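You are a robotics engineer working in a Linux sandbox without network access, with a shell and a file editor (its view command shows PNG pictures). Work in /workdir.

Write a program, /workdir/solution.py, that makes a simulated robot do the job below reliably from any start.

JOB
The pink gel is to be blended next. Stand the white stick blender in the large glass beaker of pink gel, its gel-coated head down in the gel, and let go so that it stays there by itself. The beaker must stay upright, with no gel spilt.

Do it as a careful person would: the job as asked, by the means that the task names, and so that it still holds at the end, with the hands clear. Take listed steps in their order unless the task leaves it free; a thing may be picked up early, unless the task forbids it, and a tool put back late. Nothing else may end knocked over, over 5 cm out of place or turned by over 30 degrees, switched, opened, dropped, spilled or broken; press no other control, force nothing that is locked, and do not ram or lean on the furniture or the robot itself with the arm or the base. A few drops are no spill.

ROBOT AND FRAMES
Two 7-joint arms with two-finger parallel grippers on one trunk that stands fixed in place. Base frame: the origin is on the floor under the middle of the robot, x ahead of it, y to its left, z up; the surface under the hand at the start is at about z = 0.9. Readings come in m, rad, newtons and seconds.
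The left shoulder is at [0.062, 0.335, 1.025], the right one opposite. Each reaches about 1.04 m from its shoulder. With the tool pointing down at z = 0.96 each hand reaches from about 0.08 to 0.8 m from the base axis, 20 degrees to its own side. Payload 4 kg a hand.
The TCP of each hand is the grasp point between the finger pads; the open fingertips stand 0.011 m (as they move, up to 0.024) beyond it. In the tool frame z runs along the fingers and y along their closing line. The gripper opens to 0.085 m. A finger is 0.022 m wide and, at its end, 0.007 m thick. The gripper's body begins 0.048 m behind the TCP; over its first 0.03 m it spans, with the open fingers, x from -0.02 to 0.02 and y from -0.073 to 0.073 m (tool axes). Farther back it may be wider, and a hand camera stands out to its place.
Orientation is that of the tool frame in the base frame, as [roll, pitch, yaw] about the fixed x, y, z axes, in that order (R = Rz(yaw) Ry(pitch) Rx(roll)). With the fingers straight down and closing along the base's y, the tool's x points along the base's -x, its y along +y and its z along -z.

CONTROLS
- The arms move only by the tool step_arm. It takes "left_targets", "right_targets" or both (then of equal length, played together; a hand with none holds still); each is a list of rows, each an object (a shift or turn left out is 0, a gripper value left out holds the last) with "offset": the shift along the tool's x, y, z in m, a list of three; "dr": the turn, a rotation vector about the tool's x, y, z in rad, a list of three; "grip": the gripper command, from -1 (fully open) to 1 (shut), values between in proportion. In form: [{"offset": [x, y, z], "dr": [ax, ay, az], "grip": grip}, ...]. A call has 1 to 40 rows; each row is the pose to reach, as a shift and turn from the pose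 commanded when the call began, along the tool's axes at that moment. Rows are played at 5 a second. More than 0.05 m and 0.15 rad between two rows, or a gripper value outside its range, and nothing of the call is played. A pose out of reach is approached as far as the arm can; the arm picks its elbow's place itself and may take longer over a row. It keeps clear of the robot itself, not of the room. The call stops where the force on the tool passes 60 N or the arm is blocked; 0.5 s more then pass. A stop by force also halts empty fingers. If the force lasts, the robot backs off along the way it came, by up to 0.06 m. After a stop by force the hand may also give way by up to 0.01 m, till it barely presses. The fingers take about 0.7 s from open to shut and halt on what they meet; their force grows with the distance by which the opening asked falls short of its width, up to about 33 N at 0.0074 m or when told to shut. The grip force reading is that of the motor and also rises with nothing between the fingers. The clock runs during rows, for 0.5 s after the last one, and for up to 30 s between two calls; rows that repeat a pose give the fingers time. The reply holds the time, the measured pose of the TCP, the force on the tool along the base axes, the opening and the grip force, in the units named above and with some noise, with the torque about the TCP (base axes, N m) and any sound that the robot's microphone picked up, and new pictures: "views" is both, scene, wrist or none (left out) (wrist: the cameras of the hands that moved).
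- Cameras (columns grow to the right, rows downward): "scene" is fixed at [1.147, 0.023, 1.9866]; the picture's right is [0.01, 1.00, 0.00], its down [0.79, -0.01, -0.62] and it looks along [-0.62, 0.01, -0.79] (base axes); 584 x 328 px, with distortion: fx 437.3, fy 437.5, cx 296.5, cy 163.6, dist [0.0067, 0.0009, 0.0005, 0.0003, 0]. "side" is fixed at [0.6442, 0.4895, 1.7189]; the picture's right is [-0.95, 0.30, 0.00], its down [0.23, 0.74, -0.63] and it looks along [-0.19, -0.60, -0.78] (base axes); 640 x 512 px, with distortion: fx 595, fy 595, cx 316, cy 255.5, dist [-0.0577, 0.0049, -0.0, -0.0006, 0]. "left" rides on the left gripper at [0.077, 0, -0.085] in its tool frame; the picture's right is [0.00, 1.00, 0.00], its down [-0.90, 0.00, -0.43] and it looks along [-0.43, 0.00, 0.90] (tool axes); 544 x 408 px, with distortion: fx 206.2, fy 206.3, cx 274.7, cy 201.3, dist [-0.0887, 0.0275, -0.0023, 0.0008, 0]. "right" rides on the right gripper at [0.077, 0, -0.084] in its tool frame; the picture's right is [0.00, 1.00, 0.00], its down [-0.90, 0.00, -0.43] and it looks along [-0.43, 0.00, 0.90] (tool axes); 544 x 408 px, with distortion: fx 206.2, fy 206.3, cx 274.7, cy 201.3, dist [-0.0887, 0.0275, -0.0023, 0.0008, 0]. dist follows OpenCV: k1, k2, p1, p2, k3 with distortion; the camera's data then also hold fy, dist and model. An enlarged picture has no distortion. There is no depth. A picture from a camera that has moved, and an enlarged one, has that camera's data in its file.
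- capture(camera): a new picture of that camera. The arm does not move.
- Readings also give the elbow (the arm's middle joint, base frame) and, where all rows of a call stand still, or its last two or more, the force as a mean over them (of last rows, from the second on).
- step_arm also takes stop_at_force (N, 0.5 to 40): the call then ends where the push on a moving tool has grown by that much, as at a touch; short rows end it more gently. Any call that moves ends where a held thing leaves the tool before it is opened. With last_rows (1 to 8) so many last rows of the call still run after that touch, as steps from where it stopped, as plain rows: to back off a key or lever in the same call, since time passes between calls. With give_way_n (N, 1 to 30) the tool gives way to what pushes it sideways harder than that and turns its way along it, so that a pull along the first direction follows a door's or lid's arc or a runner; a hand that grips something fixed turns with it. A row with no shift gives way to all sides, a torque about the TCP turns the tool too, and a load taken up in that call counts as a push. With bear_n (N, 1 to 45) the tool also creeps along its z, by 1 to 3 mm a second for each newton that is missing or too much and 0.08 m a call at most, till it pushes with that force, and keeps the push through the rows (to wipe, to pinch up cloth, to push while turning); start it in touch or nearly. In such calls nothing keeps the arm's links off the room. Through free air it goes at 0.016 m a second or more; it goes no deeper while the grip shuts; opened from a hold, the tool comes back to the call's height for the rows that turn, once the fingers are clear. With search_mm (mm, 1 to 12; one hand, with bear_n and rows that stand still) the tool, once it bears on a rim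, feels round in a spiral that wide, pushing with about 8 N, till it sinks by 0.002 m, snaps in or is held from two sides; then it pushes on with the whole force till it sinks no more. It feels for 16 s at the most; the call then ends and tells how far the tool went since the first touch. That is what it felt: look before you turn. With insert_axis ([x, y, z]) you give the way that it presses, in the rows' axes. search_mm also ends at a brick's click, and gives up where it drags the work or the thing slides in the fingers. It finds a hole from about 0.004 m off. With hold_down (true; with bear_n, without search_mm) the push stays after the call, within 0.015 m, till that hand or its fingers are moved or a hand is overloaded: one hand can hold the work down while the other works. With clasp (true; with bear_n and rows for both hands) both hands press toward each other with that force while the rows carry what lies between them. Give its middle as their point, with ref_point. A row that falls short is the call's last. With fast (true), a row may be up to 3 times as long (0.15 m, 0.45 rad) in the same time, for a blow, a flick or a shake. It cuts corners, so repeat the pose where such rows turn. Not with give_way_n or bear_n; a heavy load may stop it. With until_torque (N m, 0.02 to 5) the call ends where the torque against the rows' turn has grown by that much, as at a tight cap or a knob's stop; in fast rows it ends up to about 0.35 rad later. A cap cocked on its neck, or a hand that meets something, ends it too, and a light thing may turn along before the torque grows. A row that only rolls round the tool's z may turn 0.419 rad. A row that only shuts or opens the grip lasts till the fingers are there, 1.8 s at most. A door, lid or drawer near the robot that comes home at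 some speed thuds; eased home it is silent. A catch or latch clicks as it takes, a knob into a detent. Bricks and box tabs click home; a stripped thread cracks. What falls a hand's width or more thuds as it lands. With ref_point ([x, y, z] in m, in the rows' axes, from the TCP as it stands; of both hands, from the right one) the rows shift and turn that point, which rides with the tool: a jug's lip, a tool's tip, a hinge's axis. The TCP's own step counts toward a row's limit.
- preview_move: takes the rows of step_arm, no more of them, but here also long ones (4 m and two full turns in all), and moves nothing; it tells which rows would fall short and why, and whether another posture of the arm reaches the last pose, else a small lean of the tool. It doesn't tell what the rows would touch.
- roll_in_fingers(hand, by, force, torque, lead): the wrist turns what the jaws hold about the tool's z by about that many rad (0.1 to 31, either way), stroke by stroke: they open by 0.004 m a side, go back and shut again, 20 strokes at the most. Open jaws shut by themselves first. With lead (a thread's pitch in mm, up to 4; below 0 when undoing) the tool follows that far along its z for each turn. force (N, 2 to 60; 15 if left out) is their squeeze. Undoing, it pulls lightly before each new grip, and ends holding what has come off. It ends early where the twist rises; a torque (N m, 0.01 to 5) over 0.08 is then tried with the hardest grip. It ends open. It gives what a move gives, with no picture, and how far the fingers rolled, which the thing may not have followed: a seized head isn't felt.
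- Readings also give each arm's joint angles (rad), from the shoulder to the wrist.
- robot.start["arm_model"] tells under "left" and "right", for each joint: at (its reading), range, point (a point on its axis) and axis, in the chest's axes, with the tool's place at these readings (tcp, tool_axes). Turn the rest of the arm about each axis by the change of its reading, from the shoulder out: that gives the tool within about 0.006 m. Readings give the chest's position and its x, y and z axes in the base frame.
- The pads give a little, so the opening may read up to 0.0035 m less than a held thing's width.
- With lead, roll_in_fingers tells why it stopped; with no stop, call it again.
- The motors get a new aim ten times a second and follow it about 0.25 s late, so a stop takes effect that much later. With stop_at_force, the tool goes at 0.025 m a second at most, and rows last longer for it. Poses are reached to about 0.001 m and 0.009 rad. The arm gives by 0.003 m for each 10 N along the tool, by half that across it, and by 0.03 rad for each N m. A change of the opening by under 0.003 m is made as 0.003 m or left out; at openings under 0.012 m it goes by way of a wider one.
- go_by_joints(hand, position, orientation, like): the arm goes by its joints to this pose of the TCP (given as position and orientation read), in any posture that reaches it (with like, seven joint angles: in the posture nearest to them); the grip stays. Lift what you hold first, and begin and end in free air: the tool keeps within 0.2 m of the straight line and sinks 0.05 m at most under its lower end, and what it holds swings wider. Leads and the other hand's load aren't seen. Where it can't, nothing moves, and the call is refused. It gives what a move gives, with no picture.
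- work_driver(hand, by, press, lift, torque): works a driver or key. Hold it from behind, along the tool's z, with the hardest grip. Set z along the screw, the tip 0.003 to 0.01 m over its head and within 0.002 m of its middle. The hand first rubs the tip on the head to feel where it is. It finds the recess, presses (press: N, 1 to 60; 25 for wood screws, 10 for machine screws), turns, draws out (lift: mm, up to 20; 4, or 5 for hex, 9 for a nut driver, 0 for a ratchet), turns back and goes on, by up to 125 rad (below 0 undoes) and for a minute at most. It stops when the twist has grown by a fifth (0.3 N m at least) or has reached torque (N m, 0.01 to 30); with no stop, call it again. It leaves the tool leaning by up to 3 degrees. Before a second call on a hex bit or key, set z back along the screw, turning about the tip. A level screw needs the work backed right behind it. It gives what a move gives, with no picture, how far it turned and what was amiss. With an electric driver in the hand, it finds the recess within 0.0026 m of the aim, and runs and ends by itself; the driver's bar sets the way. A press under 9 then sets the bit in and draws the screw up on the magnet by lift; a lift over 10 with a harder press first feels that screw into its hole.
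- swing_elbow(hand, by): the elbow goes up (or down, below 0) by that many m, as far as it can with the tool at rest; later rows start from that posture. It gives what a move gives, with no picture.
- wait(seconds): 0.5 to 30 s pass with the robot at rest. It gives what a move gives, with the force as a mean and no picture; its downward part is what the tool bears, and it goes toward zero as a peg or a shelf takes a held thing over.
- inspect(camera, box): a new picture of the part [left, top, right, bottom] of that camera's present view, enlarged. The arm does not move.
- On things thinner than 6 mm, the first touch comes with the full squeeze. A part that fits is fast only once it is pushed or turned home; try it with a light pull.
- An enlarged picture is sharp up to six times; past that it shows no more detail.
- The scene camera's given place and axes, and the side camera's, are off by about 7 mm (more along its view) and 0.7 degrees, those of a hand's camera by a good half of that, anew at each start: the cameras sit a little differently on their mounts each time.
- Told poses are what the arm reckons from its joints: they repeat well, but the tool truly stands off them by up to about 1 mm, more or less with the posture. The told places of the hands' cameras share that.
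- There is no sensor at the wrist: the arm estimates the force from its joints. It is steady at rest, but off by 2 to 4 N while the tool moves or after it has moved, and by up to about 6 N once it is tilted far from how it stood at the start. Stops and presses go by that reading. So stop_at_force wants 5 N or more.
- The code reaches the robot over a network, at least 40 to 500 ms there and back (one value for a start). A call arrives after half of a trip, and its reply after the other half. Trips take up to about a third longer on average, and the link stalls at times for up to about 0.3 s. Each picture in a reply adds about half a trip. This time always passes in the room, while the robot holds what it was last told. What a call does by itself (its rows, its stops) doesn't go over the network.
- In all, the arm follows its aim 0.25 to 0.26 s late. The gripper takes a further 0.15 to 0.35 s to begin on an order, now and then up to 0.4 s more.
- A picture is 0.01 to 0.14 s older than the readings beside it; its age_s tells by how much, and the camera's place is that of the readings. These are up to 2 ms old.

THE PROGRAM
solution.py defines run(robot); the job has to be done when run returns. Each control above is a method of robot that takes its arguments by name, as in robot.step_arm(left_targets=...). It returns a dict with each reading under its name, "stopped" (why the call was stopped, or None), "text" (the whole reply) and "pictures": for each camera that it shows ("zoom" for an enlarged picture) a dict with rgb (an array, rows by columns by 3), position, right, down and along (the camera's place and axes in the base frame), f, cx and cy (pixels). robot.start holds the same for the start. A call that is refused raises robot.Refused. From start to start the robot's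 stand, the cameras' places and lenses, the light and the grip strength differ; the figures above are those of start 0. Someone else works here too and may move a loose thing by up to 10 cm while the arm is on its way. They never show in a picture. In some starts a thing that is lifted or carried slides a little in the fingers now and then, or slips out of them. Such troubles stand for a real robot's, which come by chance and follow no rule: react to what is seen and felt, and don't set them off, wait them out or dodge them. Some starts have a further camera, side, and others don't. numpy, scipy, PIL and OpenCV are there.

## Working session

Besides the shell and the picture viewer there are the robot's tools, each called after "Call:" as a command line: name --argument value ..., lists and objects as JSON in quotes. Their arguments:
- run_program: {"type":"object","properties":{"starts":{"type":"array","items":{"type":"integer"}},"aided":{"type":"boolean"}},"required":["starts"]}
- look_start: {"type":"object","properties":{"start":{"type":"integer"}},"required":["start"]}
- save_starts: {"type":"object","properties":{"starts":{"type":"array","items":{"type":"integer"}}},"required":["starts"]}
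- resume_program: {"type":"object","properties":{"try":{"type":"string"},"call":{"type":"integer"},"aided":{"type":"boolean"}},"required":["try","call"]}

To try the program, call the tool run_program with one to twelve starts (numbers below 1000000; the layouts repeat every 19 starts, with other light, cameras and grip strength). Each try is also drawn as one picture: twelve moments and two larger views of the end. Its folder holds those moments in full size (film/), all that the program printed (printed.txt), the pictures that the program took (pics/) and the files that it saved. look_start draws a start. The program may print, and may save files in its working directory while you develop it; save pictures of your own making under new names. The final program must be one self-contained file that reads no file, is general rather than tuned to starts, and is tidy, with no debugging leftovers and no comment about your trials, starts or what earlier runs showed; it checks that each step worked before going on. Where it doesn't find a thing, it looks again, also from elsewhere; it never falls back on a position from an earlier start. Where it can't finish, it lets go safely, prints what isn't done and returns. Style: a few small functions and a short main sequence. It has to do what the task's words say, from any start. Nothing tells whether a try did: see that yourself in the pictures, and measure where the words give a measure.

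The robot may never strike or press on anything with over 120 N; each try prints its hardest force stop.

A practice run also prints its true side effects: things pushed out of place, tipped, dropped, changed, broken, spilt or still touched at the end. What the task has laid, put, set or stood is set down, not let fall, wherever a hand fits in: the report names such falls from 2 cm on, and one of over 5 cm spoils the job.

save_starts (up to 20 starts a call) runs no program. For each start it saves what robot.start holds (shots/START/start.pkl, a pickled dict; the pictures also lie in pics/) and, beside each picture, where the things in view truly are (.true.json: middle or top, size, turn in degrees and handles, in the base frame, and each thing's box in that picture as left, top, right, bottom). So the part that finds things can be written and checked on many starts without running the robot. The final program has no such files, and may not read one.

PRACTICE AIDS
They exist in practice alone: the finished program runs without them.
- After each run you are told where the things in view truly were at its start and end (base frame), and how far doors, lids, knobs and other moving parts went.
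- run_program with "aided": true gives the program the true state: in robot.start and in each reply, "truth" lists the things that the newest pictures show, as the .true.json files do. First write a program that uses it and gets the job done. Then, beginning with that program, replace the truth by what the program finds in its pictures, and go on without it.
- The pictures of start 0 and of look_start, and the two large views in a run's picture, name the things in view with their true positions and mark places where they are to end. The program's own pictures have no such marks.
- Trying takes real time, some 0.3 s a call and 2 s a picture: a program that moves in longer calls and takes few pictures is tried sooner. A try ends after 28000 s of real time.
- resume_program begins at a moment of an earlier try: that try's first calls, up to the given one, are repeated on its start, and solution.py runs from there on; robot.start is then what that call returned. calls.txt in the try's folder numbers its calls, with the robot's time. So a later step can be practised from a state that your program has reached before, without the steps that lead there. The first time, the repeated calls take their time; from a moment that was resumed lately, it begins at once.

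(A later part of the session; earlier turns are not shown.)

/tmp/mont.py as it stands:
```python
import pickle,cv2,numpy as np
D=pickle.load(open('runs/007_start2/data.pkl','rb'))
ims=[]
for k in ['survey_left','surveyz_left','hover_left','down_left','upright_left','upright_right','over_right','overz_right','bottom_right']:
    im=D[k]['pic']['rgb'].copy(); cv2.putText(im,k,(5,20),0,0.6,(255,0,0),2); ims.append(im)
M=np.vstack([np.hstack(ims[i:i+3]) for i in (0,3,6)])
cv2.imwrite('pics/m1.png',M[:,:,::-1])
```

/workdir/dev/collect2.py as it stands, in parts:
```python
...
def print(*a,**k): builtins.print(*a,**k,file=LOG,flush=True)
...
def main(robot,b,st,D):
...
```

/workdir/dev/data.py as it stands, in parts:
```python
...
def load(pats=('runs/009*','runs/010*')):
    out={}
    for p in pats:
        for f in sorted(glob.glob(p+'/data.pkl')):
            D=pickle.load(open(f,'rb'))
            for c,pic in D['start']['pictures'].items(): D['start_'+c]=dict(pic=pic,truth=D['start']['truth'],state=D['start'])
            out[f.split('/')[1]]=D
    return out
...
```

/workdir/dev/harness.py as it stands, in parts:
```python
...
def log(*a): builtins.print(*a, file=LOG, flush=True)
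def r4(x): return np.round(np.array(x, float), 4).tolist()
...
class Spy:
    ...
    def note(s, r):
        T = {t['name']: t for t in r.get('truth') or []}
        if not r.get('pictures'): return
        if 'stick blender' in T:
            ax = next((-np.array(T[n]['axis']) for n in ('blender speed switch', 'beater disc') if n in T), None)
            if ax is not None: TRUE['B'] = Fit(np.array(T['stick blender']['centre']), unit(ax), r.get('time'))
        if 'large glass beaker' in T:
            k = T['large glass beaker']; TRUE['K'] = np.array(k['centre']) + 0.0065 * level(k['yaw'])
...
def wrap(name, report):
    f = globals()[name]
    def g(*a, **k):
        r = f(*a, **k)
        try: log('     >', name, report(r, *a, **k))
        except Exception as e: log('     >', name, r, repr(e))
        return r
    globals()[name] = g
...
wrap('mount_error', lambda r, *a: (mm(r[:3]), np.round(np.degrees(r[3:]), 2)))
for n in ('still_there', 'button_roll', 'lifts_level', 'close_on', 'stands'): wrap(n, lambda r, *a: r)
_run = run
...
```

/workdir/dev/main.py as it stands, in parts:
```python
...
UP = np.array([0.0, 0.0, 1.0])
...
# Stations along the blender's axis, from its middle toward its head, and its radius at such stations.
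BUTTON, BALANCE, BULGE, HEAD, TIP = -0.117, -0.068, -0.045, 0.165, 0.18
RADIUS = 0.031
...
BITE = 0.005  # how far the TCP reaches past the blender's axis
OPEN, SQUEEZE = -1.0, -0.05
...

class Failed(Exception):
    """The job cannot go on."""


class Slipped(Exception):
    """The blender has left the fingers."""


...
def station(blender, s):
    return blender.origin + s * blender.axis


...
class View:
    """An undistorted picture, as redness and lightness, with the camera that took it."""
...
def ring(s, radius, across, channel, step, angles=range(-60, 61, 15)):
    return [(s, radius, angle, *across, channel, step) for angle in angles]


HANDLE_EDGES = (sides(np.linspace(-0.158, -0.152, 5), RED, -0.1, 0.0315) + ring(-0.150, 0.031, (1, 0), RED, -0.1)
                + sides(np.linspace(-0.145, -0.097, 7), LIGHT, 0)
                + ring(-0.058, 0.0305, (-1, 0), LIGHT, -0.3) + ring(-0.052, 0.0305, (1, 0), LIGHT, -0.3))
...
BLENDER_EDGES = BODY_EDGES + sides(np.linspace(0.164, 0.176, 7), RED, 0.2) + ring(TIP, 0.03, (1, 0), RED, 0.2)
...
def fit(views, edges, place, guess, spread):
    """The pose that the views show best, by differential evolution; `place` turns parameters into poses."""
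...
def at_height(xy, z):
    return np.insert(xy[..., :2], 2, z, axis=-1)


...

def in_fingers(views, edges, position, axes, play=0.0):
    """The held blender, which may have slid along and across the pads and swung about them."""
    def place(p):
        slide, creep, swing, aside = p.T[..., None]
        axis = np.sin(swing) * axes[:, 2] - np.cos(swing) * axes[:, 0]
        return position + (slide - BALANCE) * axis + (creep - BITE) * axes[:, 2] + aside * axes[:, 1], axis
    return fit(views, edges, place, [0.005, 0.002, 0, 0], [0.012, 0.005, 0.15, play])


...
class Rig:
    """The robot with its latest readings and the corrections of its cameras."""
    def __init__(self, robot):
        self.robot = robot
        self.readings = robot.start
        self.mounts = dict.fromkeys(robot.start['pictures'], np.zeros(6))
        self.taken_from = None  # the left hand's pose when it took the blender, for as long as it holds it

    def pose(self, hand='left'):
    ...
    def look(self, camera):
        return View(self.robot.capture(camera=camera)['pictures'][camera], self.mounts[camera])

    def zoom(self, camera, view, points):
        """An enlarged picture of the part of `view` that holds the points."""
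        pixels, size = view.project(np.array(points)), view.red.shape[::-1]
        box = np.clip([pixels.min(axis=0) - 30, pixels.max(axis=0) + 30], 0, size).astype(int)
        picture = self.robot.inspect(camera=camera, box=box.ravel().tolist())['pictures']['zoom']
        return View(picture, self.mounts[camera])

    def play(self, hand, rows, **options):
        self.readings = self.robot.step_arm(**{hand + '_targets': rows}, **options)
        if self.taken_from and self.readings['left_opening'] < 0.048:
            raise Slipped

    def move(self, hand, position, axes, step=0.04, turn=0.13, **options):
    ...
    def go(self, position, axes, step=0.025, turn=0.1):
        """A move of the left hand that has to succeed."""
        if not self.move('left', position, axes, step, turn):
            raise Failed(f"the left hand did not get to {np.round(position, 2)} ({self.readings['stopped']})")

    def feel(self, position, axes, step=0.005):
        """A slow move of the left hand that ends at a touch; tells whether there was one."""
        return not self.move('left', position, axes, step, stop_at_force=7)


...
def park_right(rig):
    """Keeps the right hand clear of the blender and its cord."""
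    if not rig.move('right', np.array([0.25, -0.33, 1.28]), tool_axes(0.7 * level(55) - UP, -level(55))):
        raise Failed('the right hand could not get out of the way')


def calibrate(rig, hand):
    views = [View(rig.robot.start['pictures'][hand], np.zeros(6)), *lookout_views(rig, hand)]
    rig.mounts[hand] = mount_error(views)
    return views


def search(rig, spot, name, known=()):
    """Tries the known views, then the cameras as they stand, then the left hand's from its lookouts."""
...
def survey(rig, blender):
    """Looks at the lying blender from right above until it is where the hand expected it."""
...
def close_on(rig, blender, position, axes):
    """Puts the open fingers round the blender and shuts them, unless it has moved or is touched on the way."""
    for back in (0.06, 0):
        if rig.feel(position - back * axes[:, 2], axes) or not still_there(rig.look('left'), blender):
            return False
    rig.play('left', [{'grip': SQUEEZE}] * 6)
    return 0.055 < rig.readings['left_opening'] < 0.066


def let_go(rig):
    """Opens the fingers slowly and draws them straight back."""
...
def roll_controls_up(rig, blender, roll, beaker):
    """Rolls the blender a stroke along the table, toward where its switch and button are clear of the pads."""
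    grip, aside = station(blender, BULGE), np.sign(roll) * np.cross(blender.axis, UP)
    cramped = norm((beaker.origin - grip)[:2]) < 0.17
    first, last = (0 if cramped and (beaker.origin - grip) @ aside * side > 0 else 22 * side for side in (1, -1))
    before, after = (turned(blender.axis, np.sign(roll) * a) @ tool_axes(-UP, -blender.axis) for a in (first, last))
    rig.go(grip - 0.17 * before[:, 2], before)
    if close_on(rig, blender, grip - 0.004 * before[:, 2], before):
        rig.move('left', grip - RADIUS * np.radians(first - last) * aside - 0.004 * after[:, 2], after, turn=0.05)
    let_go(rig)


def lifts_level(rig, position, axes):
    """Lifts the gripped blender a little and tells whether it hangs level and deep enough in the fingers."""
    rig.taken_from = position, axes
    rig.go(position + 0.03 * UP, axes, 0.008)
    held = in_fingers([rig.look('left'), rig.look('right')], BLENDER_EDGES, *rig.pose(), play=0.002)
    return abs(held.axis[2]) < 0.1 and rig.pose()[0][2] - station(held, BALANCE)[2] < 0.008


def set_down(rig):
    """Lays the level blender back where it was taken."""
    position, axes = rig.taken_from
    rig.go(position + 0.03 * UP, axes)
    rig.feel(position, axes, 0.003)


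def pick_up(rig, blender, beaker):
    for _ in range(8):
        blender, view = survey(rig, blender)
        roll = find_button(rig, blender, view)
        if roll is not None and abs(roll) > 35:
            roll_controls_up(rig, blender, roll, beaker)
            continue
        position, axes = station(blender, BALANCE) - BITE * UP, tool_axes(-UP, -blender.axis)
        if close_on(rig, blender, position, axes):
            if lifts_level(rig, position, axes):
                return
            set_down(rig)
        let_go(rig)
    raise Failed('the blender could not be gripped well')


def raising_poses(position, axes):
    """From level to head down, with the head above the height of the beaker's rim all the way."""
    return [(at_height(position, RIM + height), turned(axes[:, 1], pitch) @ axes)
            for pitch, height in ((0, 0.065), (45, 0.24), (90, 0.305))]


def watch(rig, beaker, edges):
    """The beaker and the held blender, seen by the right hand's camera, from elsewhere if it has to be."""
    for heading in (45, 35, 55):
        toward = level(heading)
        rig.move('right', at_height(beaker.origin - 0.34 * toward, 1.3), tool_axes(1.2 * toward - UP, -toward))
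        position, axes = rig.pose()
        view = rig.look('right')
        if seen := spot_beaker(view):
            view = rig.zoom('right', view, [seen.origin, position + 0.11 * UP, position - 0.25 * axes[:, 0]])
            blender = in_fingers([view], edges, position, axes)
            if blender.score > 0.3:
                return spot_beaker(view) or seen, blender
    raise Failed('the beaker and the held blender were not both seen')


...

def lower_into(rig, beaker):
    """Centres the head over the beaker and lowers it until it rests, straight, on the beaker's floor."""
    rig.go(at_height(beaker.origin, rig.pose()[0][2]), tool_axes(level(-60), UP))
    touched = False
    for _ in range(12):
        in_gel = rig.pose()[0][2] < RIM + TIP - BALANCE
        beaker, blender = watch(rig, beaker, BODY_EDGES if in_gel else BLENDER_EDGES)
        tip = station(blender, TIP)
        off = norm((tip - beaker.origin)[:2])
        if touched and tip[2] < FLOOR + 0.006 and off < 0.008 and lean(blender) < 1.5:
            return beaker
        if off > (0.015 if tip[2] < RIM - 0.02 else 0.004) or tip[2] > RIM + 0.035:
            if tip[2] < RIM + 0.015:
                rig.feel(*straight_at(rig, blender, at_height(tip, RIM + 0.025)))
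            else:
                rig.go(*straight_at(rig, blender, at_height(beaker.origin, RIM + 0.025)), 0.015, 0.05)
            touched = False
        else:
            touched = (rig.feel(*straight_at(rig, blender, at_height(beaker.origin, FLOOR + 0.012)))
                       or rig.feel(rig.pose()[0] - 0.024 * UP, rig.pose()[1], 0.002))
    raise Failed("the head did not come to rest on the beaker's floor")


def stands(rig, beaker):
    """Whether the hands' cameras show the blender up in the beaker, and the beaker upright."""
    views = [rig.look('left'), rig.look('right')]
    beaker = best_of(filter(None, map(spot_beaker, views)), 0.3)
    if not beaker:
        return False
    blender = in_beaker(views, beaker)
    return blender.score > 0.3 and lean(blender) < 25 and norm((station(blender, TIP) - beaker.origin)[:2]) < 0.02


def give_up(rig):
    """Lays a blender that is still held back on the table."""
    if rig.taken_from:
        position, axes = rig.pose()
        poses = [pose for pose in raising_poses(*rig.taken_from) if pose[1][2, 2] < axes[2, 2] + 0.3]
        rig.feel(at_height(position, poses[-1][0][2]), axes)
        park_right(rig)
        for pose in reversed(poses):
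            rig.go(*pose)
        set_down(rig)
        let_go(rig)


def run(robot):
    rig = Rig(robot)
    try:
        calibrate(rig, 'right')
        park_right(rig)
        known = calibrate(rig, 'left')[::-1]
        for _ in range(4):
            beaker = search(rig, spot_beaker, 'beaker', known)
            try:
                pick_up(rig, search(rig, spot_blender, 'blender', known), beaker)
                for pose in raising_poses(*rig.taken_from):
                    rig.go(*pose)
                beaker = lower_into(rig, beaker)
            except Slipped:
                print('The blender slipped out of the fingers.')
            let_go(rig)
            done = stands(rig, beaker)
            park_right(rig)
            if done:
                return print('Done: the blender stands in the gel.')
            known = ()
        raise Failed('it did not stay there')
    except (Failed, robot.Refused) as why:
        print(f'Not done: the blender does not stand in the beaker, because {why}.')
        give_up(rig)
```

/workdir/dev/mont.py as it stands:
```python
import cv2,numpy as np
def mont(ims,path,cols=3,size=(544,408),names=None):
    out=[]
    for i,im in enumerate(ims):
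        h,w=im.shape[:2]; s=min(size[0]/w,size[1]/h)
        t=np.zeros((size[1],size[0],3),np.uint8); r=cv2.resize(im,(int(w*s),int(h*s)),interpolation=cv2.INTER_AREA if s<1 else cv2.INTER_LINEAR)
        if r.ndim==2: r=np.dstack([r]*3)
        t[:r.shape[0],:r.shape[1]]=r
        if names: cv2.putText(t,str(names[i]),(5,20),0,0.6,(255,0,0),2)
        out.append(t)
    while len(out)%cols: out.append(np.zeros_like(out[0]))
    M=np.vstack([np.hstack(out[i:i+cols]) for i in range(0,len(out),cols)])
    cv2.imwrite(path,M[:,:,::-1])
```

```bash
cd /workdir && cp dev/main.py dev/main_v1.py && python3 - <<'EOF'
s = open('dev/main.py').read()
s = s.replace('''class Failed(Exception):
    """The job cannot go on."""


class Slipped(Exception):
    """The blender has left the fingers."""
''', '''class Failed(Exception):
    """A step did not work."""
''')
s = s.replace('''        self.taken_from = None  # the left hand's pose when it took the blender, for as long as it holds it
''', '''        self.gripping = False
        self.taken_from = None  # the left hand's pose when it took the blender, for as long as it carries it
''')
s = s.replace('''        if self.taken_from and self.readings['left_opening'] < 0.048:
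            raise Slipped
''', '''        lost = self.readings['left_opening'] < 0.049 or 'left the tool' in (self.readings['stopped'] or '')
        if self.taken_from and lost:
            self.taken_from = None
            raise Failed('the blender slipped out of the fingers')
''')
s = s.replace('''        self.gripping = False
''', '')
s = s.replace('''    rig.go(position + 0.03 * UP, axes, 0.008)
    held = in_fingers([rig.look('left'), rig.look('right')], BLENDER_EDGES, *rig.pose(), play=0.002)
    return abs(held.axis[2]) < 0.1 and rig.pose()[0][2] - station(held, BALANCE)[2] < 0.008
''', '''    rig.go(position + 0.03 * UP, axes, 0.008)
    position, axes = rig.pose()
    aside = rig.zoom('right', rig.look('right'), [position + 0.1 * axes[:, 0], position - 0.26 * axes[:, 0]])
    held = in_fingers([rig.look('left'), aside], BLENDER_EDGES, position, axes, play=0.002)
    return abs(held.axis[2]) < 0.1 and position[2] - station(held, BALANCE)[2] < 0.008
''')
i = s.index('def give_up(rig):')
s = s[:i] + '''def free_hand(rig):
    """Lays a blender that is still carried back on the table, and lets go."""
    if rig.taken_from:
        position, axes = rig.pose()
        poses = [pose for pose in raising_poses(*rig.taken_from) if pose[1][2, 2] < axes[2, 2] + 0.3]
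        rig.feel(at_height(position, poses[-1][0][2]), axes)
        park_right(rig)
        for pose in reversed(poses):
            rig.go(*pose)
        set_down(rig)
    if rig.readings['left_opening'] < 0.08:
        let_go(rig)


def attempt(rig, known):
    beaker = search(rig, spot_beaker, 'beaker', known)
    pick_up(rig, search(rig, spot_blender, 'blender', known), beaker)
    for pose in raising_poses(*rig.taken_from):
        rig.go(*pose)
    beaker = lower_into(rig, beaker)
    let_go(rig)
    if not stands(rig):
        raise Failed('the blender is not seen to stand in the beaker')


def run(robot):
    rig = Rig(robot)
    try:
        calibrate(rig, 'right')
        park_right(rig)
        known = calibrate(rig, 'left')[::-1]
        for _ in range(5):
            try:
                attempt(rig, known)
                park_right(rig)
                return print('Done: the blender stands in the gel.')
            except (Failed, robot.Refused) as why:
                print(f'Setback: {why}.')
                free_hand(rig)
                park_right(rig)
                known = ()
    except (Failed, robot.Refused) as why:
        print(f'Stopped: {why}.')
    print('Not done: the blender does not stand in the beaker.')
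'''
s = s.replace("def stands(rig, beaker):", "def stands(rig):").replace("    beaker = lower_into(rig, beaker)\n    let_go", "    lower_into(rig, beaker)\n    let_go").replace("            return beaker\n        if off", "            return\n        if off")
open('dev/main.py', 'w').write(s)
EOF
python3 -c "import ast;ast.parse(open('/workdir/dev/main.py').read())"; python3 - <<'EOF'
import pickle, sys
sys.path.insert(0,'/workdir/dev')
c = pickle.load(open('/workdir/runs/012_start9/calls.pkl','rb'))
r = c[0][2]
for t in r['truth']: print(t)
EOF
```

```text
{'name': 'stick blender', 'centre': [0.444, 0.084, 0.931], 'size': [0.062, 0.062, 0.36], 'yaw': 171.0, 'tilt': 90, 'foot_top_z': [0.9, 0.962]}
{'name': 'large glass beaker', 'centre': [0.65, -0.006, 0.97], 'size': [0.105, 0.092, 0.127], 'yaw': 90.0, 'tilt': 0, 'foot_top_z': [0.906, 1.033]}
{'name': 'blender run button', 'centre': [0.426, -0.032, 0.96], 'handles': [[0.426, -0.032, 0.963]], 'moves': 'slides', 'axis': [0.0, 0.0, -1.0], 'now': -0.0, 'shut_open': [0.0, 0.003]}
{'name': 'blender speed switch', 'centre': [0.433, 0.011, 0.961], 'handles': [[0.433, 0.011, 0.964]], 'moves': 'slides', 'axis': [-0.15, -0.99, 0.0], 'now': 0.0, 'shut_open': [0.0, 0.013]}
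{'name': 'silicone spatula', 'centre': [0.607, -0.071, 0.912], 'size': [0.241, 0.025, 0.012], 'yaw': 16.0, 'tilt': 2, 'foot_top_z': [0.902, 0.922]}
```

```bash
cd /workdir && cat > dev/mk.py <<'EOF'
"""usage: mk.py start=scenario ...  -> solution.py = main + harness + scenarios"""
import sys, pickle
S = {}
for a in sys.argv[1:]:
    n, sc = a.split('=')
    st = pickle.load(open(f'/workdir/shots/{n}/start.pkl', 'rb'))
    S[round(st['pictures']['scene']['position'][0], 3), round(st['pictures']['scene']['position'][2], 3)] = sc
open('/workdir/solution.py', 'w').write(open('/workdir/dev/main.py').read() + open('/workdir/dev/harness.py').read() + f'\nSCEN = {S!r}\n' + open('/workdir/dev/scen.py').read())
EOF
cat > dev/scen.py <<'EOF'
_run2 = run
def once(name, before):
    f = globals()[name]; state = []
    def g(*a, **k):
        if not state:
            state.append(1); r = before(f, *a, **k)
            if r is not NotImplemented: return r
        return f(*a, **k)
    globals()[name] = g
def run(robot):
    p = robot.start['pictures']['scene']['position']
    sc = SCEN.get((round(p[0], 3), round(p[2], 3)), '').split(':'); log('SCENARIO', sc)
    if sc[0] == 'roll':
        def before(f, rig, blender, beaker):
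            n = int(sc[1])
            for _ in range(abs(n)):
                blender, view = survey(rig, blender)
                roll_controls_up(rig, blender, -np.sign(n), beaker)
            log('SETUP DONE')
            return f(rig, blender, beaker)
        once('pick_up', before)
    if sc[0] == 'wrong':
        d = np.array([float(sc[1]), float(sc[2]), 0])
        once('pick_up', lambda f, rig, b, k: f(rig, b._replace(origin=b.origin + d), k))
        once('lower_into', lambda f, rig, k: f(rig, k._replace(origin=k.origin + d)))
    if sc[0] == 'fail':
        w = watch; n = [0]
        def watch2(*a):
            n[0] += 1
            if n[0] == int(sc[1]): raise Failed('TEST')
            return w(*a)
        globals()['watch'] = watch2
    _run2(robot)
EOF
python3 - <<'EOF'
s=open('/workdir/dev/harness.py').read()
if 'roll true' not in s:
    s=s.replace("        if 'large glass beaker' in T:", """        if 'blender run button' in T and 'B' in TRUE:
            n = -np.array(T['blender run button']['axis']); TRUE['roll'] = round(np.degrees(np.arctan2(np.cross(UP, n) @ TRUE['B'].axis, n[2])))
        if 'large glass beaker' in T:""")
    s=s.replace("for n in ('still_there', 'button_roll',", "wrap('button_roll', lambda r, *a: f'{r} roll true {TRUE.get(\"roll\")} at {r4(TRUE[\"B\"].origin)}')\nfor n in ('still_there',")
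    open('/workdir/dev/harness.py','w').write(s)
EOF
python3 dev/mk.py 1=roll:2 2=roll:-2 5=wrong:0.07:-0.07 8=fail:2 && tail -3 solution.py
```

```text
            return w(*a)
        globals()['watch'] = watch2
    _run2(robot)
```

Call:
run_program --starts '[1,2,5,8]' --aided true

```text
start 1: the program ran to its end; ended at 110 s after 65 calls; force stops 0; side effects: none; picture: runs/013_start1/film.png
truly, at the start (base frame, m): stick blender middle [0.394, 0.084, 0.931], turned 171.0 degrees; large glass beaker middle [0.6, -0.006, 0.97], turned 90.0 degrees; blender run button middle [0.376, -0.032, 0.96], slid to -0.0 (shut 0.0, open 0.003); blender speed switch middle [0.383, 0.011, 0.961], slid to 0.0 (shut 0.0, open 0.013); beater disc middle [0.42, 0.251, 0.931], turned to -0.0 degrees (shut 0.0, open 360.0); silicone spatula middle [0.557, -0.071, 0.912], turned 16.0 degrees; silicone mat middle [0.605, 0.014, 0.903], turned 92.0 degrees
truly, at the end (base frame, m): stick blender middle [0.6, 0.001, 1.09], turned -150.0 degrees; large glass beaker middle [0.6, -0.006, 0.97], turned 90.0 degrees; blender speed switch middle [0.585, 0.027, 1.165], slid to -0.0 (shut 0.0, open 0.013); blender run button middle [0.585, 0.026, 1.208], slid to -0.0 (shut 0.0, open 0.003); beater disc middle [0.6, 0.001, 0.922], turned to 0.0 degrees (shut 0.0, open 360.0); silicone mat middle [0.605, 0.014, 0.903], turned 92.0 degrees; silicone spatula middle [0.557, -0.071, 0.912], turned 16.0 degrees; cream jar lid middle [0.735, 0.3, 0.949], turned 100.0 degrees; cream jar middle [0.735, 0.3, 0.926], turned 100.0 degrees; cream jar lid middle [0.66, 0.395, 0.949], turned 160.0 degrees; blender cord middle [0.561, -0.37, 1.053]; cream jar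 middle [0.66, 0.395, 0.926], turned 160.0 degrees; cream jar lid middle [0.755, 0.425, 0.949], turned 120.0 degrees
truly, parts that move: blender run button slides from 0 (shut) to 3 (open) mm: -0 at the start, -0 to -0 on the way, -0 at the end; blender speed switch slides from 0 (shut) to 13 (open) mm: 0 at the start, 0 to 0 on the way, -0 at the end; beater disc turns from 0 (shut) to 360 (open) degrees: -0 at the start, -0 to -0 on the way, 0 at the end; digital scale tare button slides from 0 (shut) to 2 (open) mm: -0 at the start, -0 to -0 on the way, -0 at the end
Done: the blender stands in the gel.

start 2: the program ran to its end; ended at 105 s after 55 calls; force stops 0; side effects: none; picture: runs/013_start2/film.png
truly, at the start (base frame, m): stick blender middle [0.394, 0.034, 0.931], turned 171.0 degrees; large glass beaker middle [0.6, -0.056, 0.97], turned 90.0 degrees; blender run button middle [0.376, -0.082, 0.96], slid to -0.0 (shut 0.0, open 0.003); blender speed switch middle [0.383, -0.039, 0.961], slid to 0.0 (shut 0.0, open 0.013); beater disc middle [0.42, 0.201, 0.931], turned to -0.0 degrees (shut 0.0, open 360.0); silicone spatula middle [0.557, -0.121, 0.912], turned 16.0 degrees; silicone mat middle [0.605, -0.036, 0.903], turned 92.0 degrees
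truly, at the end (base frame, m): stick blender middle [0.603, -0.048, 1.09], turned -151.0 degrees; large glass beaker middle [0.6, -0.056, 0.97], turned 90.0 degrees; blender speed switch middle [0.588, -0.022, 1.165], slid to -0.0 (shut 0.0, open 0.013); blender run button middle [0.589, -0.023, 1.208], slid to -0.0 (shut 0.0, open 0.003); silicone mat middle [0.605, -0.036, 0.903], turned 92.0 degrees; silicone spatula middle [0.557, -0.121, 0.912], turned 16.0 degrees; cream jar lid middle [0.735, 0.25, 0.949], turned 100.0 degrees; cream jar middle [0.735, 0.25, 0.926], turned 100.0 degrees; cream jar lid middle [0.66, 0.345, 0.949], turned 160.0 degrees; cream jar middle [0.66, 0.345, 0.926], turned 160.0 degrees; blender cord middle [0.562, -0.419, 1.053]; cream jar lid middle [0.755, 0.375, 0.949], turned 120.0 degrees; cream jar middle [0.755, 0.375, 0.926], turned 120.0 degrees
truly, parts that move: blender run button slides from 0 (shut) to 3 (open) mm: -0 at the start, -0 to -0 on the way, -0 at the end; blender speed switch slides from 0 (shut) to 13 (open) mm: 0 at the start, 0 to 0 on the way, -0 at the end; beater disc turns from 0 (shut) to 360 (open) degrees: -0 at the start, -0 to -0 on the way, 0 at the end; digital scale tare button slides from 0 (shut) to 2 (open) mm: -0 at the start, -0 to -0 on the way, -0 at the end
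Setback: the left hand did not get to [ 0.49 -0.02  1.2 ] (None).
Done: the blender stands in the gel.

start 5: the program ran to its end; ended at 78 s after 47 calls; force stops 0; side effects: none; picture: runs/013_start5/film.png
truly, at the start (base frame, m): stick blender middle [0.394, 0.034, 0.931], turned 171.0 degrees; large glass beaker middle [0.6, -0.056, 0.97], turned 90.0 degrees; blender run button middle [0.376, -0.082, 0.96], slid to -0.0 (shut 0.0, open 0.003); blender speed switch middle [0.383, -0.039, 0.961], slid to 0.0 (shut 0.0, open 0.013); beater disc middle [0.42, 0.201, 0.931], turned to -0.0 degrees (shut 0.0, open 360.0); silicone spatula middle [0.557, -0.121, 0.912], turned 16.0 degrees; silicone mat middle [0.605, -0.036, 0.903], turned 92.0 degrees
truly, at the end (base frame, m): stick blender middle [0.596, -0.05, 1.09], turned -150.0 degrees; large glass beaker middle [0.6, -0.056, 0.97], turned 90.0 degrees; blender speed switch middle [0.58, -0.024, 1.165], slid to -0.0 (shut 0.0, open 0.013); blender run button middle [0.581, -0.025, 1.208], slid to -0.0 (shut 0.0, open 0.003); silicone mat middle [0.605, -0.036, 0.903], turned 92.0 degrees; silicone spatula middle [0.557, -0.121, 0.912], turned 16.0 degrees; cream jar lid middle [0.735, 0.25, 0.949], turned 100.0 degrees; cream jar middle [0.735, 0.25, 0.926], turned 100.0 degrees; cream jar lid middle [0.66, 0.345, 0.949], turned 160.0 degrees; blender cord middle [0.558, -0.419, 1.051]; cream jar middle [0.66, 0.345, 0.926], turned 160.0 degrees; cream jar lid middle [0.755, 0.375, 0.949], turned 120.0 degrees
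truly, parts that move: blender run button slides from 0 (shut) to 3 (open) mm: -0 at the start, -0 to -0 on the way, -0 at the end; blender speed switch slides from 0 (shut) to 13 (open) mm: 0 at the start, 0 to 0 on the way, -0 at the end; beater disc turns from 0 (shut) to 360 (open) degrees: -0 at the start, -0 to -0 on the way, 0 at the end; digital scale tare button slides from 0 (shut) to 2 (open) mm: -0 at the start, -0 to -0 on the way, -0 at the end
Done: the blender stands in the gel.

start 8: the program ran to its end; ended at 131 s after 76 calls; force stops 0; side effects: none; picture: runs/013_start8/film.png
truly, at the start (base frame, m): stick blender middle [0.394, 0.034, 0.931], turned 171.0 degrees; large glass beaker middle [0.6, -0.056, 0.97], turned 90.0 degrees; blender run button middle [0.376, -0.082, 0.96], slid to -0.0 (shut 0.0, open 0.003); blender speed switch middle [0.383, -0.039, 0.961], slid to 0.0 (shut 0.0, open 0.013); beater disc middle [0.42, 0.201, 0.931], turned to -0.0 degrees (shut 0.0, open 360.0); silicone spatula middle [0.557, -0.121, 0.912], turned 16.0 degrees; silicone mat middle [0.605, -0.036, 0.903], turned 92.0 degrees
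truly, at the end (base frame, m): stick blender middle [0.604, -0.05, 1.09], turned -150.0 degrees; large glass beaker middle [0.6, -0.056, 0.97], turned 90.0 degrees; blender speed switch middle [0.589, -0.024, 1.165], slid to -0.0 (shut 0.0, open 0.013); blender run button middle [0.59, -0.025, 1.208], slid to -0.0 (shut 0.0, open 0.003); silicone mat middle [0.605, -0.036, 0.903], turned 92.0 degrees; silicone spatula middle [0.557, -0.121, 0.912], turned 16.0 degrees; cream jar lid middle [0.735, 0.25, 0.949], turned 100.0 degrees; cream jar middle [0.735, 0.25, 0.926], turned 100.0 degrees; cream jar lid middle [0.66, 0.345, 0.949], turned 160.0 degrees; blender cord middle [0.561, -0.421, 1.052]; cream jar middle [0.66, 0.345, 0.926], turned 160.0 degrees; cream jar lid middle [0.755, 0.375, 0.949], turned 120.0 degrees
truly, parts that move: blender run button slides from 0 (shut) to 3 (open) mm: -0 at the start, -0 to -0 on the way, -0 at the end; blender speed switch slides from 0 (shut) to 13 (open) mm: 0 at the start, 0 to 0 on the way, -0 at the end; beater disc turns from 0 (shut) to 360 (open) degrees: -0 at the start, -0 to -0 on the way, 0 at the end; digital scale tare button slides from 0 (shut) to 2 (open) mm: -0 at the start, -0 to -0 on the way, -0 at the end
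Setback: TEST.
Done: the blender stands in the gel.
```

```bash
cd /workdir && grep -E "button_roll|SETUP|close_on|still_there|in_fingers|lifts" runs/013_start1/log.txt | cut -c1-200; echo; cut -c1-200 runs/013_start2/log.txt | sed -n '20,62p'; grep -h -B1 lifts_level runs/013_start{5,8}/log.txt | cut -c1-200
```

```text
     > still_there True
     > still_there True
     > close_on False
     > still_there True
     > still_there True
     > close_on False
SETUP DONE
     > button_roll -1.5 roll true 0 at [0.394, 0.084, 0.931]
     > still_there True
     > still_there True
     > close_on True
     > in_fingers score 0.29 lean 92.4 errgrip [-2.2, 0.0, 6.8] errtip [-2.5, -0.1, 17.2] errang 2.4 TRUEhold [-0.7, 0.2, -3.8] swing -0.1 tip [0.4227, 0.2617, 0.959]
     > lifts_level True
     > in_fingers score 0.55 lean 0.4 errgrip [-0.9, 0.2, 2.8] errtip [-0.3, -1.3, 2.8] errang 0.4 TRUEhold [-12.9, -0.7, -2.4] swing -0.2 tip [0.599, 0.003, 1.076]
     > in_fingers score 0.55 lean 0.2 errgrip [-0.5, 0.4, 1.8] errtip [-0.0, -0.4, 1.8] errang 0.2 TRUEhold [-12.7, -0.2, -2.5] swing 0.0 tip [0.6, 0.0, 1.056]
     > in_fingers score 0.59 lean 0.3 errgrip [-1.2, 0.6, 2.3] errtip [-1.9, 1.8, 2.3] errang 0.3 TRUEhold [-13.2, -0.7, -2.2] swing 0.0 tip [0.6, 0.001, 0.91]

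     > spot_blender score 0.42 lean 90.0 errgrip [-0.1, 0.4, 0.0] errtip [1.0, 0.3, 0.0] errang 0.3
14 t29.9 left 11 [0.3833, -0.0319, 1.0999] F [-3.5, 1.6, 0.8] op 0.0851 0.1 None J [0.8, 0.4, -0.0, 1.1, 0.0, 1.6, 0.9]
15 capture {'camera': 'left'}
     > spot_blender score 0.51 lean 90.0 errgrip [-0.6, 0.8, 0.0] errtip [1.3, 0.5, 0.0] errang 0.4
16 t37.1 left 4 [0.4477, -0.0181, 1.0885] F [-4.6, -0.5, -1.6] op 0.0851 0.0 None J [0.5, 0.8, -0.6, 0.6, 0.2, 2.1, 0.8]
17 t38.1 left 22 [0.4477, -0.0181, 1.0886] F [-4.5, -0.6, -1.6] op 0.0851 0.1 None J [0.5, 0.8, -0.6, 0.6, 0.2, 2.1, 0.8]
     > close_on False
18 t40.5 left 8 [0.4477, -0.0181, 1.0886] F [-4.6, -0.5, -1.6] op 0.0851 0.1 None J [0.5, 0.8, -0.6, 0.6, 0.2, 2.1, 0.8]
19 t41.7 left 8 [0.4489, -0.0176, 1.0917] F [-3.0, 0.0, -0.2] op 0.0851 0.0 None J [0.5, 0.8, -0.4, 0.6, 0.0, 2.0, 0.9]
20 t42.7 right 1 [0.2504, -0.3296, 1.2799] F [-0.2, 0.8, -0.4] op 0.0851 0.0 None J [0.4, -0.5, 0.6, 1.5, -0.2, 1.7, -2.2]
21 capture {'camera': 'left'}
     > spot_beaker None
22 capture {'camera': 'right'}
     > spot_beaker score 0.60 err [2.4, 0.3]
23 capture {'camera': 'left'}
     > spot_blender score 0.57 lean 90.0 errgrip [-1.5, 0.5, 0.0] errtip [0.0, 0.3, 0.0] errang 0.4
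24 t47.1 left 3 [0.3818, -0.0323, 1.101] F [-2.6, -0.2, 0.3] op 0.0851 0.1 None J [0.6, 0.4, -0.4, 1.1, 0.2, 1.6, 0.8]
25 capture {'camera': 'left'}
     > spot_blender score 0.51 lean 90.0 errgrip [-0.8, 0.9, 0.0] errtip [1.1, 0.6, 0.0] errang 0.4
     > button_roll 0.0 roll true 0 at [0.394, 0.034, 0.931]
26 t54.0 left 24 [0.3834, -0.0331, 0.9855] F [-5.0, 0.4, 1.3] op 0.0851 0.2 None J [0.6, 0.5, -0.4, 1.4, 0.2, 1.2, 0.7]
27 capture {'camera': 'left'}
     > still_there True
28 t57.8 left 12 [0.3826, -0.0326, 0.9266] F [-4.1, -0.5, 1.9] op 0.0851 0.1 None J [0.6, 0.6, -0.3, 1.5, 0.2, 1.1, 0.7]
29 capture {'camera': 'left'}
     > still_there True
30 t61.0 left 6 [0.3829, -0.0328, 0.9272] F [-5.4, 0.0, 2.5] op 0.0595 29.0 None J [0.6, 0.6, -0.3, 1.5, 0.2, 1.1, 0.7]
     > close_on True
31 t62.5 left 4 [0.3832, -0.0322, 0.9557] F [-6.3, 0.5, -8.2] op 0.0595 28.5 None J [0.6, 0.5, -0.4, 1.5, 0.2, 1.2, 0.7]
32 capture {'camera': 'right'}
33 inspect {'camera': 'right', 'box': [255, 109, 355, 236]}
34 capture {'camera': 'left'}
     > in_fingers score 0.26 lean 92.1 errgrip [0.9, 1.8, 6.5] errtip [2.8, 1.4, 15.4] errang 2.1 TRUEhold [-0.0, -0.6, -3.3] swing -0.3 tip [0.421, 0.213, 0.959]
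     > lifts_level True
35 t66.5 left 6 [0.3825, -0.0325, 1.0976] F [-2.8, 1.1, -10.1] op 0.0595 28.5 None J [0.6, 0.4, -0.4, 1.1, 0.2, 1.6, 0.8]
36 t69.1 left 8 [0.382, -0.0327, 1.2733] F [-6.0, -0.6, -7.8] op 0.0595 28.9 None J [0.0, 0.2, -0.5, 1.2, -0.6, 1.5, 1.2]
37 t71.5 left 8 [0.3834, -0.0313, 1.338] F [-4.7, -3.6, -8.8] op 0.0595 29.2 None J [-0.3, 0.2, -0.5, 1.7, -1.5, 1.5, 1.9]
38 t74.1 left 9 [0.6036, -0.0495, 1.3363] F [-5.0, -2.0, -6.7] op 0.0595 28.9 None J [-0.1, 0.3, -0.4, 1.6, -1.8, 0.7, 2.0]
39 t75.8 right 4 [0.3625, -0.2898, 1.2999] F [-1.4, 1.4, -0.6] op 0.0851 0.0 None J [0.4, -0.5, 0.6, 1.7, -0.5, 1.3, -2.2]
40 capture {'camera': 'right'}
     > spot_beaker score 0.58 err [2.3, 1.3]
41 inspect {'camera': 'right', 'box': [245, 64, 306, 362]}
     > in_fingers score 0.56 lean 0.2 errgrip [0.0, -1.4, 3.1] errtip [-0.3, -0.7, 3.1] errang 0.2 TRUEhold [0.4, -0.7, -4.0] swing -0.0 tip [0.601, -0.046, 1.09]
     > in_fingers score 0.34 lean 89.3 errgrip [-1.2, -1.3, 2.3] errtip [-0.2, -1.5, 1.9] errang 0.2 TRUEhold [-1.2, -0.2, -4.1] swing 0.2 tip [0.4247, 0.2127, 0.9582]
     > lifts_level True
--
     > in_fingers score 0.33 lean 90.3 errgrip [-1.1, 1.3, 0.9] errtip [-1.1, 1.3, 2.0] errang 0.3 TRUEhold [-0.1, 0.4, -4.6] swing 0.1 tip [0.4227, 0.2127, 0.961]
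     > lifts_level True
--
     > in_fingers score 0.30 lean 90.3 errgrip [-0.8, 1.3, 1.6] errtip [0.4, 1.1, 0.5] errang 0.4 TRUEhold [-0.4, -0.2, -4.9] swing -0.5 tip [0.421, 0.217, 0.9628]
     > lifts_level True
```

```bash
cd /workdir && cut -c1-200 runs/013_start1/log.txt | sed -n '20,52p'; cat dev/pics.py; python3 - <<'EOF'
import pickle
c = pickle.load(open('/workdir/runs/013_start2/calls.pkl','rb'))
for i in (16,17): print(c[i][2]['text'][:700])
EOF
python3 dev/pics.py runs/013_start2 32 33 34
```

```text
     > spot_blender score 0.37 lean 90.0 errgrip [-2.1, -1.6, 0.0] errtip [-0.6, -1.9, 0.0] errang 0.3
14 t24.3 left 11 [0.3818, 0.0144, 1.1014] F [-0.2, 2.5, -0.3] op 0.0851 0.0 None J [0.9, 0.3, 0.1, 1.3, -0.0, 1.5, 1.0]
15 capture {'camera': 'left'}
     > spot_blender score 0.44 lean 90.0 errgrip [-0.5, -0.3, 0.0] errtip [1.5, -0.6, 0.0] errang 0.5
16 t26.4 left 4 [0.3232, 0.0489, 1.0893] F [1.3, 1.9, -1.1] op 0.0851 0.1 None J [1.1, -0.0, 0.0, 1.8, 0.3, 1.1, 0.6]
17 t31.3 left 22 [0.3642, 0.0436, 0.9894] F [-0.6, 1.3, -0.7] op 0.0851 0.1 None J [1.0, 0.1, 0.1, 2.0, 0.4, 0.8, 0.6]
18 capture {'camera': 'left'}
     > still_there True
19 t34.5 left 12 [0.3851, 0.0395, 0.9353] F [1.2, 1.4, 0.0] op 0.0851 0.1 None J [1.0, 0.3, 0.2, 2.0, 0.4, 0.6, 0.6]
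20 capture {'camera': 'left'}
     > still_there True
21 t37.2 left 6 [0.3849, 0.0394, 0.9356] F [2.0, 0.8, 0.0] op 0.0669 41.2 None J [1.1, 0.3, 0.2, 2.0, 0.4, 0.6, 0.6]
     > close_on False
22 t39.6 left 8 [0.3848, 0.0394, 0.935] F [1.6, 1.7, -1.3] op 0.0851 0.0 None J [1.1, 0.3, 0.2, 2.0, 0.4, 0.6, 0.5]
23 t41.7 left 8 [0.3401, 0.0462, 1.0463] F [1.7, 1.3, -1.3] op 0.0851 0.1 None J [1.1, 0.0, 0.1, 1.9, 0.3, 1.0, 0.6]
24 t43.0 left 3 [0.3834, 0.0167, 1.1013] F [-0.9, 1.9, -1.2] op 0.0851 0.0 None J [0.8, 0.3, 0.1, 1.3, -0.0, 1.5, 1.0]
25 capture {'camera': 'left'}
     > spot_blender score 0.49 lean 90.0 errgrip [0.3, -0.5, 0.0] errtip [-0.5, -0.4, 0.0] errang 0.2
26 t45.1 left 4 [0.3248, 0.0485, 1.0886] F [1.6, 2.0, 0.6] op 0.0851 0.1 None J [1.1, -0.0, 0.0, 1.8, 0.3, 1.1, 0.6]
27 t50.1 left 22 [0.3628, 0.0436, 0.9895] F [-0.5, 1.7, 0.2] op 0.0851 0.0 None J [1.0, 0.1, 0.1, 2.0, 0.4, 0.8, 0.5]
28 capture {'camera': 'left'}
     > still_there True
29 t53.3 left 12 [0.3856, 0.0395, 0.9347] F [-0.5, 2.1, 1.1] op 0.0851 0.1 None J [1.0, 0.3, 0.1, 2.0, 0.4, 0.6, 0.5]
30 capture {'camera': 'left'}
     > still_there True
31 t55.9 left 6 [0.3856, 0.0396, 0.9348] F [0.0, 1.3, 0.5] op 0.0669 42.0 None J [1.0, 0.3, 0.1, 2.0, 0.4, 0.6, 0.5]
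     > close_on False
32 t58.5 left 8 [0.3855, 0.0397, 0.9348] F [0.0, 1.9, 0.4] op 0.0851 0.2 None J [1.0, 0.3, 0.1, 2.0, 0.4, 0.6, 0.5]
33 t60.7 left 8 [0.3407, 0.046, 1.0462] F [0.8, 2.2, -1.5] op 0.0851 0.0 None J [1.0, 0.1, 0.0, 1.9, 0.4, 1.0, 0.6]
SETUP DONE
34 t61.9 left 3 [0.3834, 0.0161, 1.1009] F [-0.9, 2.1, -1.3] op 0.0851 0.0 None J [0.8, 0.3, 0.1, 1.3, -0.0, 1.5, 1.0]
35 capture {'camera': 'left'}
     > spot_blender score 0.47 lean 90.0 errgrip [-0.1, -0.7, 0.0] errtip [-0.0, -0.7, 0.0] errang 0.0
import pickle,sys; sys.path.insert(0,'/workdir/dev')
from mont import *
C=pickle.load(open(sys.argv[1]+'/calls.pkl','rb'))
ids=[int(x) for x in sys.argv[2:]]
mont([list(C[i][2]['pictures'].values())[0]['rgb'] for i in ids],'/workdir/pics/m1.png',names=ids,cols=min(4,len(ids)),size=(480,360))
time: 37.1
left_position: [0.4477, -0.0181, 1.0885]
left_orientation: [2.794, -0.019, -1.72]
left_wrist_force: [-4.6, -0.5, -1.6]
left_torque: [0.21, -0.63, -0.01]
left_opening: 0.0851
left_grasp_force: 0.0
left_joint angles: [0.476, 0.848, -0.586, 0.564, 0.192, 2.059, 0.85]
left_elbow: [0.3411, 0.1919, 1.3061]
right_position: [0.2504, -0.3297, 1.281]
right_orientation: [3.136, 0.606, -2.185]
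right_wrist_force: [-0.4, 1.1, -0.8]
right_torque: [0.02, -0.01, 0.14]
right_opening: 0.0851
right_grasp_force: 0.0
right_joint angles: [0.445, -0.525, 0.565, 1.534, -0.253, 1.745, -2.168]
right_elbow: [-0.1251, -0.4251, 1.391]
left joints allow a turn about the tool's z of: [0.0, 0.0]
chest position: [
time: 38.1
left_position: [0.4477, -0.0181, 1.0886]
left_orientation: [2.794, -0.019, -1.72]
left_wrist_force: [-4.5, -0.6, -1.6]
left_torque: [0.22, -0.6, -0.01]
left_opening: 0.0851
left_grasp_force: 0.1
left_joint angles: [0.476, 0.846, -0.586, 0.564, 0.192, 2.058, 0.85]
left_elbow: [0.3411, 0.1919, 1.3061]
left hand out of reach, approached as far as the arm can: row 1 (row 1: joint 6 at its end (1 is at the shoulder); short by 0.005 m and 0.035 rad)
right_position: [0.2505, -0.3297, 1.281]
right_orientation: [3.136, 0.606, -2.185]
right_wrist_force: [-0.4, 1.1, -0.7]
right_torque: [0.01, -0.01, 0.15]
right_opening: 0.0851
right_grasp_force: 0.1
right_joint angles: [0.447, -0.524, 0.565,
```

View /workdir/pics/m1.png

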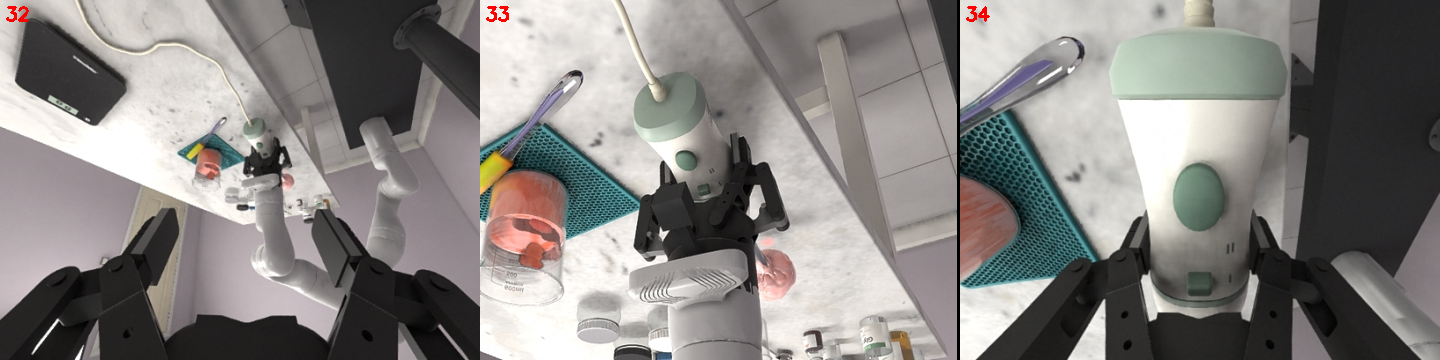

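```bash
cd /workdir && cat > /tmp/lift.py <<'EOF'
import sys, pickle, glob, re, ast
sys.path.insert(0,'/workdir/dev')
from main import *
for d in sorted(glob.glob('/workdir/runs/01[123]_*')):
    C = pickle.load(open(d+'/calls.pkl','rb'))
    L = open(d+'/log.txt').read().splitlines()
    m = [l for l in L if 'mount_error' in l][1]
    v = [float(x) for x in re.findall(r'-?\d+\.\d*', m)]
    mount = np.r_[np.array(v[:3])/1e3, np.radians(v[3:])]
    for i,(n,kw,r) in enumerate(C):
        if n=='step_arm' and kw.get('left_targets',[{}])[0].get('grip')==SQUEEZE and r['left_opening']<0.066:
            b = C[i-1][2]; j = next(k for k in range(i+1,len(C)) if C[k][0]=='capture' and C[k][1]['camera']=='left'); a = C[j][2]
            out=[]
            for rr, pose_r in ((b,C[i-2][2]),(a,C[i+1][2])):
                p = np.array(pose_r['left_position']); R = Rotation.from_euler('xyz', pose_r['left_orientation']).as_matrix()
                V = View(rr['pictures']['left'], mount)
                f = in_fingers([V], HANDLE_EDGES, p, R, play=0.002)
                T = {t['name']:t for t in rr['truth']}
                ax = -np.array(T['blender speed switch']['axis']); c=np.array(T['stick blender']['centre'])
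                out.append('sc %.2f hold %s cap %.1f sw %.1f | true %s sw %.1f' % (f.score, np.round(R.T@(station(f,BALANCE)-p)*1e3,0), (R.T@(station(f,-0.15)-p))[2]*1e3, np.degrees(f.axis@R[:,2]), np.round(R.T@(c+BALANCE*ax-p)*1e3,0), np.degrees(ax@R[:,2])))
            print(d[-12:], '\n   '+'\n   '.join(out))
EOF
python3 /tmp/lift.py
```

```text
s/011_start3 
   sc 0.52 hold [-0. -1.  0.] cap -8.4 sw 5.9 | true [-0.  0. -5.] sw 0.0
   sc 0.49 hold [ 1. -2.  1.] cap -5.3 sw 4.7 | true [-0.  0. -4.] sw 0.3
/012_start10 
   sc 0.48 hold [-0.  1. -5.] cap -6.4 sw 1.2 | true [ 0. -1. -5.] sw -0.1
   sc 0.49 hold [ 2. -1.  0.] cap -6.1 sw 4.5 | true [-1. -1. -4.] sw -0.3
/012_start15 
   sc 0.42 hold [2. 0. 2.] cap -6.8 sw 6.0 | true [-0. -1. -5.] sw -0.2
   sc 0.33 hold [-1.  1. -1.] cap -1.4 sw 0.3 | true [-2. -0.  0.] sw 0.0
/012_start16 
   sc 0.55 hold [-0.  2. -4.] cap -5.4 sw 1.0 | true [ 1.  0. -5.] sw 0.1
   sc 0.45 hold [-1.  2. -5.] cap -6.8 sw 1.5 | true [ 1.  0. -4.] sw 0.3
s/012_start4 
   sc 0.63 hold [ 0. -1. -4.] cap -6.1 sw 1.3 | true [ 1.  1. -4.] sw 0.0
   sc 0.44 hold [ 2. -2.  3.] cap -3.4 sw 4.4 | true [ 1.  1. -3.] sw -0.1
s/012_start9 
   sc 0.55 hold [-3. -0. -7.] cap -5.5 sw -1.3 | true [-0. -1. -6.] sw -0.1
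   sc 0.48 hold [-3. -0. -0.] cap -0.7 sw 0.2 | true [-2. -1.  1.] sw 0.4
s/013_start1 
   sc 0.57 hold [ 1.  1. -5.] cap -6.4 sw 0.9 | true [-0. -0. -5.] sw -0.2
   sc 0.33 hold [ 2. -2.  2.] cap -4.7 sw 4.6 | true [-1.  0. -4.] sw -0.1
s/013_start2 
   sc 0.50 hold [-1.  2. -5.] cap -3.3 sw -1.0 | true [ 1. -1. -4.] sw -0.1
   sc 0.40 hold [-2.  3. -3.] cap -3.1 sw -0.2 | true [ 0. -1. -3.] sw -0.3
s/013_start5 
   sc 0.53 hold [-1.  1. -7.] cap -7.1 sw -0.1 | true [-1.  1. -5.] sw 0.0
   sc 0.45 hold [-1.  1. -7.] cap -9.5 sw 1.7 | true [-1. -0. -4.] sw 0.2
s/013_start8 
   sc 0.37 hold [3. 2. 1.] cap -5.8 sw 4.5 | true [ 1. -0. -5.] sw -0.1
   sc 0.41 hold [ 2. -0.  2.] cap -3.1 sw 3.3 | true [ 0.  0. -5.] sw 0.1
s/013_start8 
   sc 0.53 hold [-1. -0. -5.] cap -5.7 sw 0.6 | true [-0.  1. -5.] sw -0.2
   sc 0.42 hold [ 1. -2.  2.] cap -4.1 sw 4.0 | true [-0. -0. -5.] sw -0.5
```

```bash
cd /workdir && python3 - <<'EOF'
s = open('dev/main.py').read()
def rep(a, b):
    global s
    assert s.count(a) == 1, a
    s = s.replace(a, b)
rep('''    position, axes = rig.pose()
    aside = rig.zoom('right', rig.look('right'), [position + 0.1 * axes[:, 0], position - 0.26 * axes[:, 0]])
    held = in_fingers([rig.look('left'), aside], BLENDER_EDGES, position, axes, play=0.002)
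    return abs(held.axis[2]) < 0.1 and position[2] - station(held, BALANCE)[2] < 0.008
''', '''    held = in_fingers(rig.look('left'), HANDLE_EDGES, *rig.pose(), play=0.002)
    return abs(station(held, CAP)[2] - BITE - rig.pose()[0][2]) < 0.009
''')
rep('BUTTON, BALANCE, BULGE, HEAD, TIP = -0.117,', 'CAP, BUTTON, BALANCE, BULGE, HEAD, TIP = -0.15, -0.117,')
rep('ring(-0.150, 0.031', 'ring(CAP, 0.031')
rep('def in_fingers(views,', 'def in_fingers(view,')
rep('return fit(views, edges, place, [0.005, 0.002', 'return fit([view], edges, place, [0.005, 0.002')
rep('in_fingers([view], edges', 'in_fingers(view, edges')
rep("0.055 < rig.readings['left_opening'] < 0.066", "0.055 < rig.readings['left_opening'] < 0.069")
rep("rig.go(grip - 0.17 * before[:, 2], before)", "rig.go(grip - 0.1 * before[:, 2], before)")
rep("if roll is not None and abs(roll) > 35:", "if roll is not None and 55 < abs(roll) < 125:")
open('dev/main.py', 'w').write(s)
EOF
python3 dev/mk.py 1=roll:2 2=roll:-2 3=roll:3
```

```text
(no output)
```

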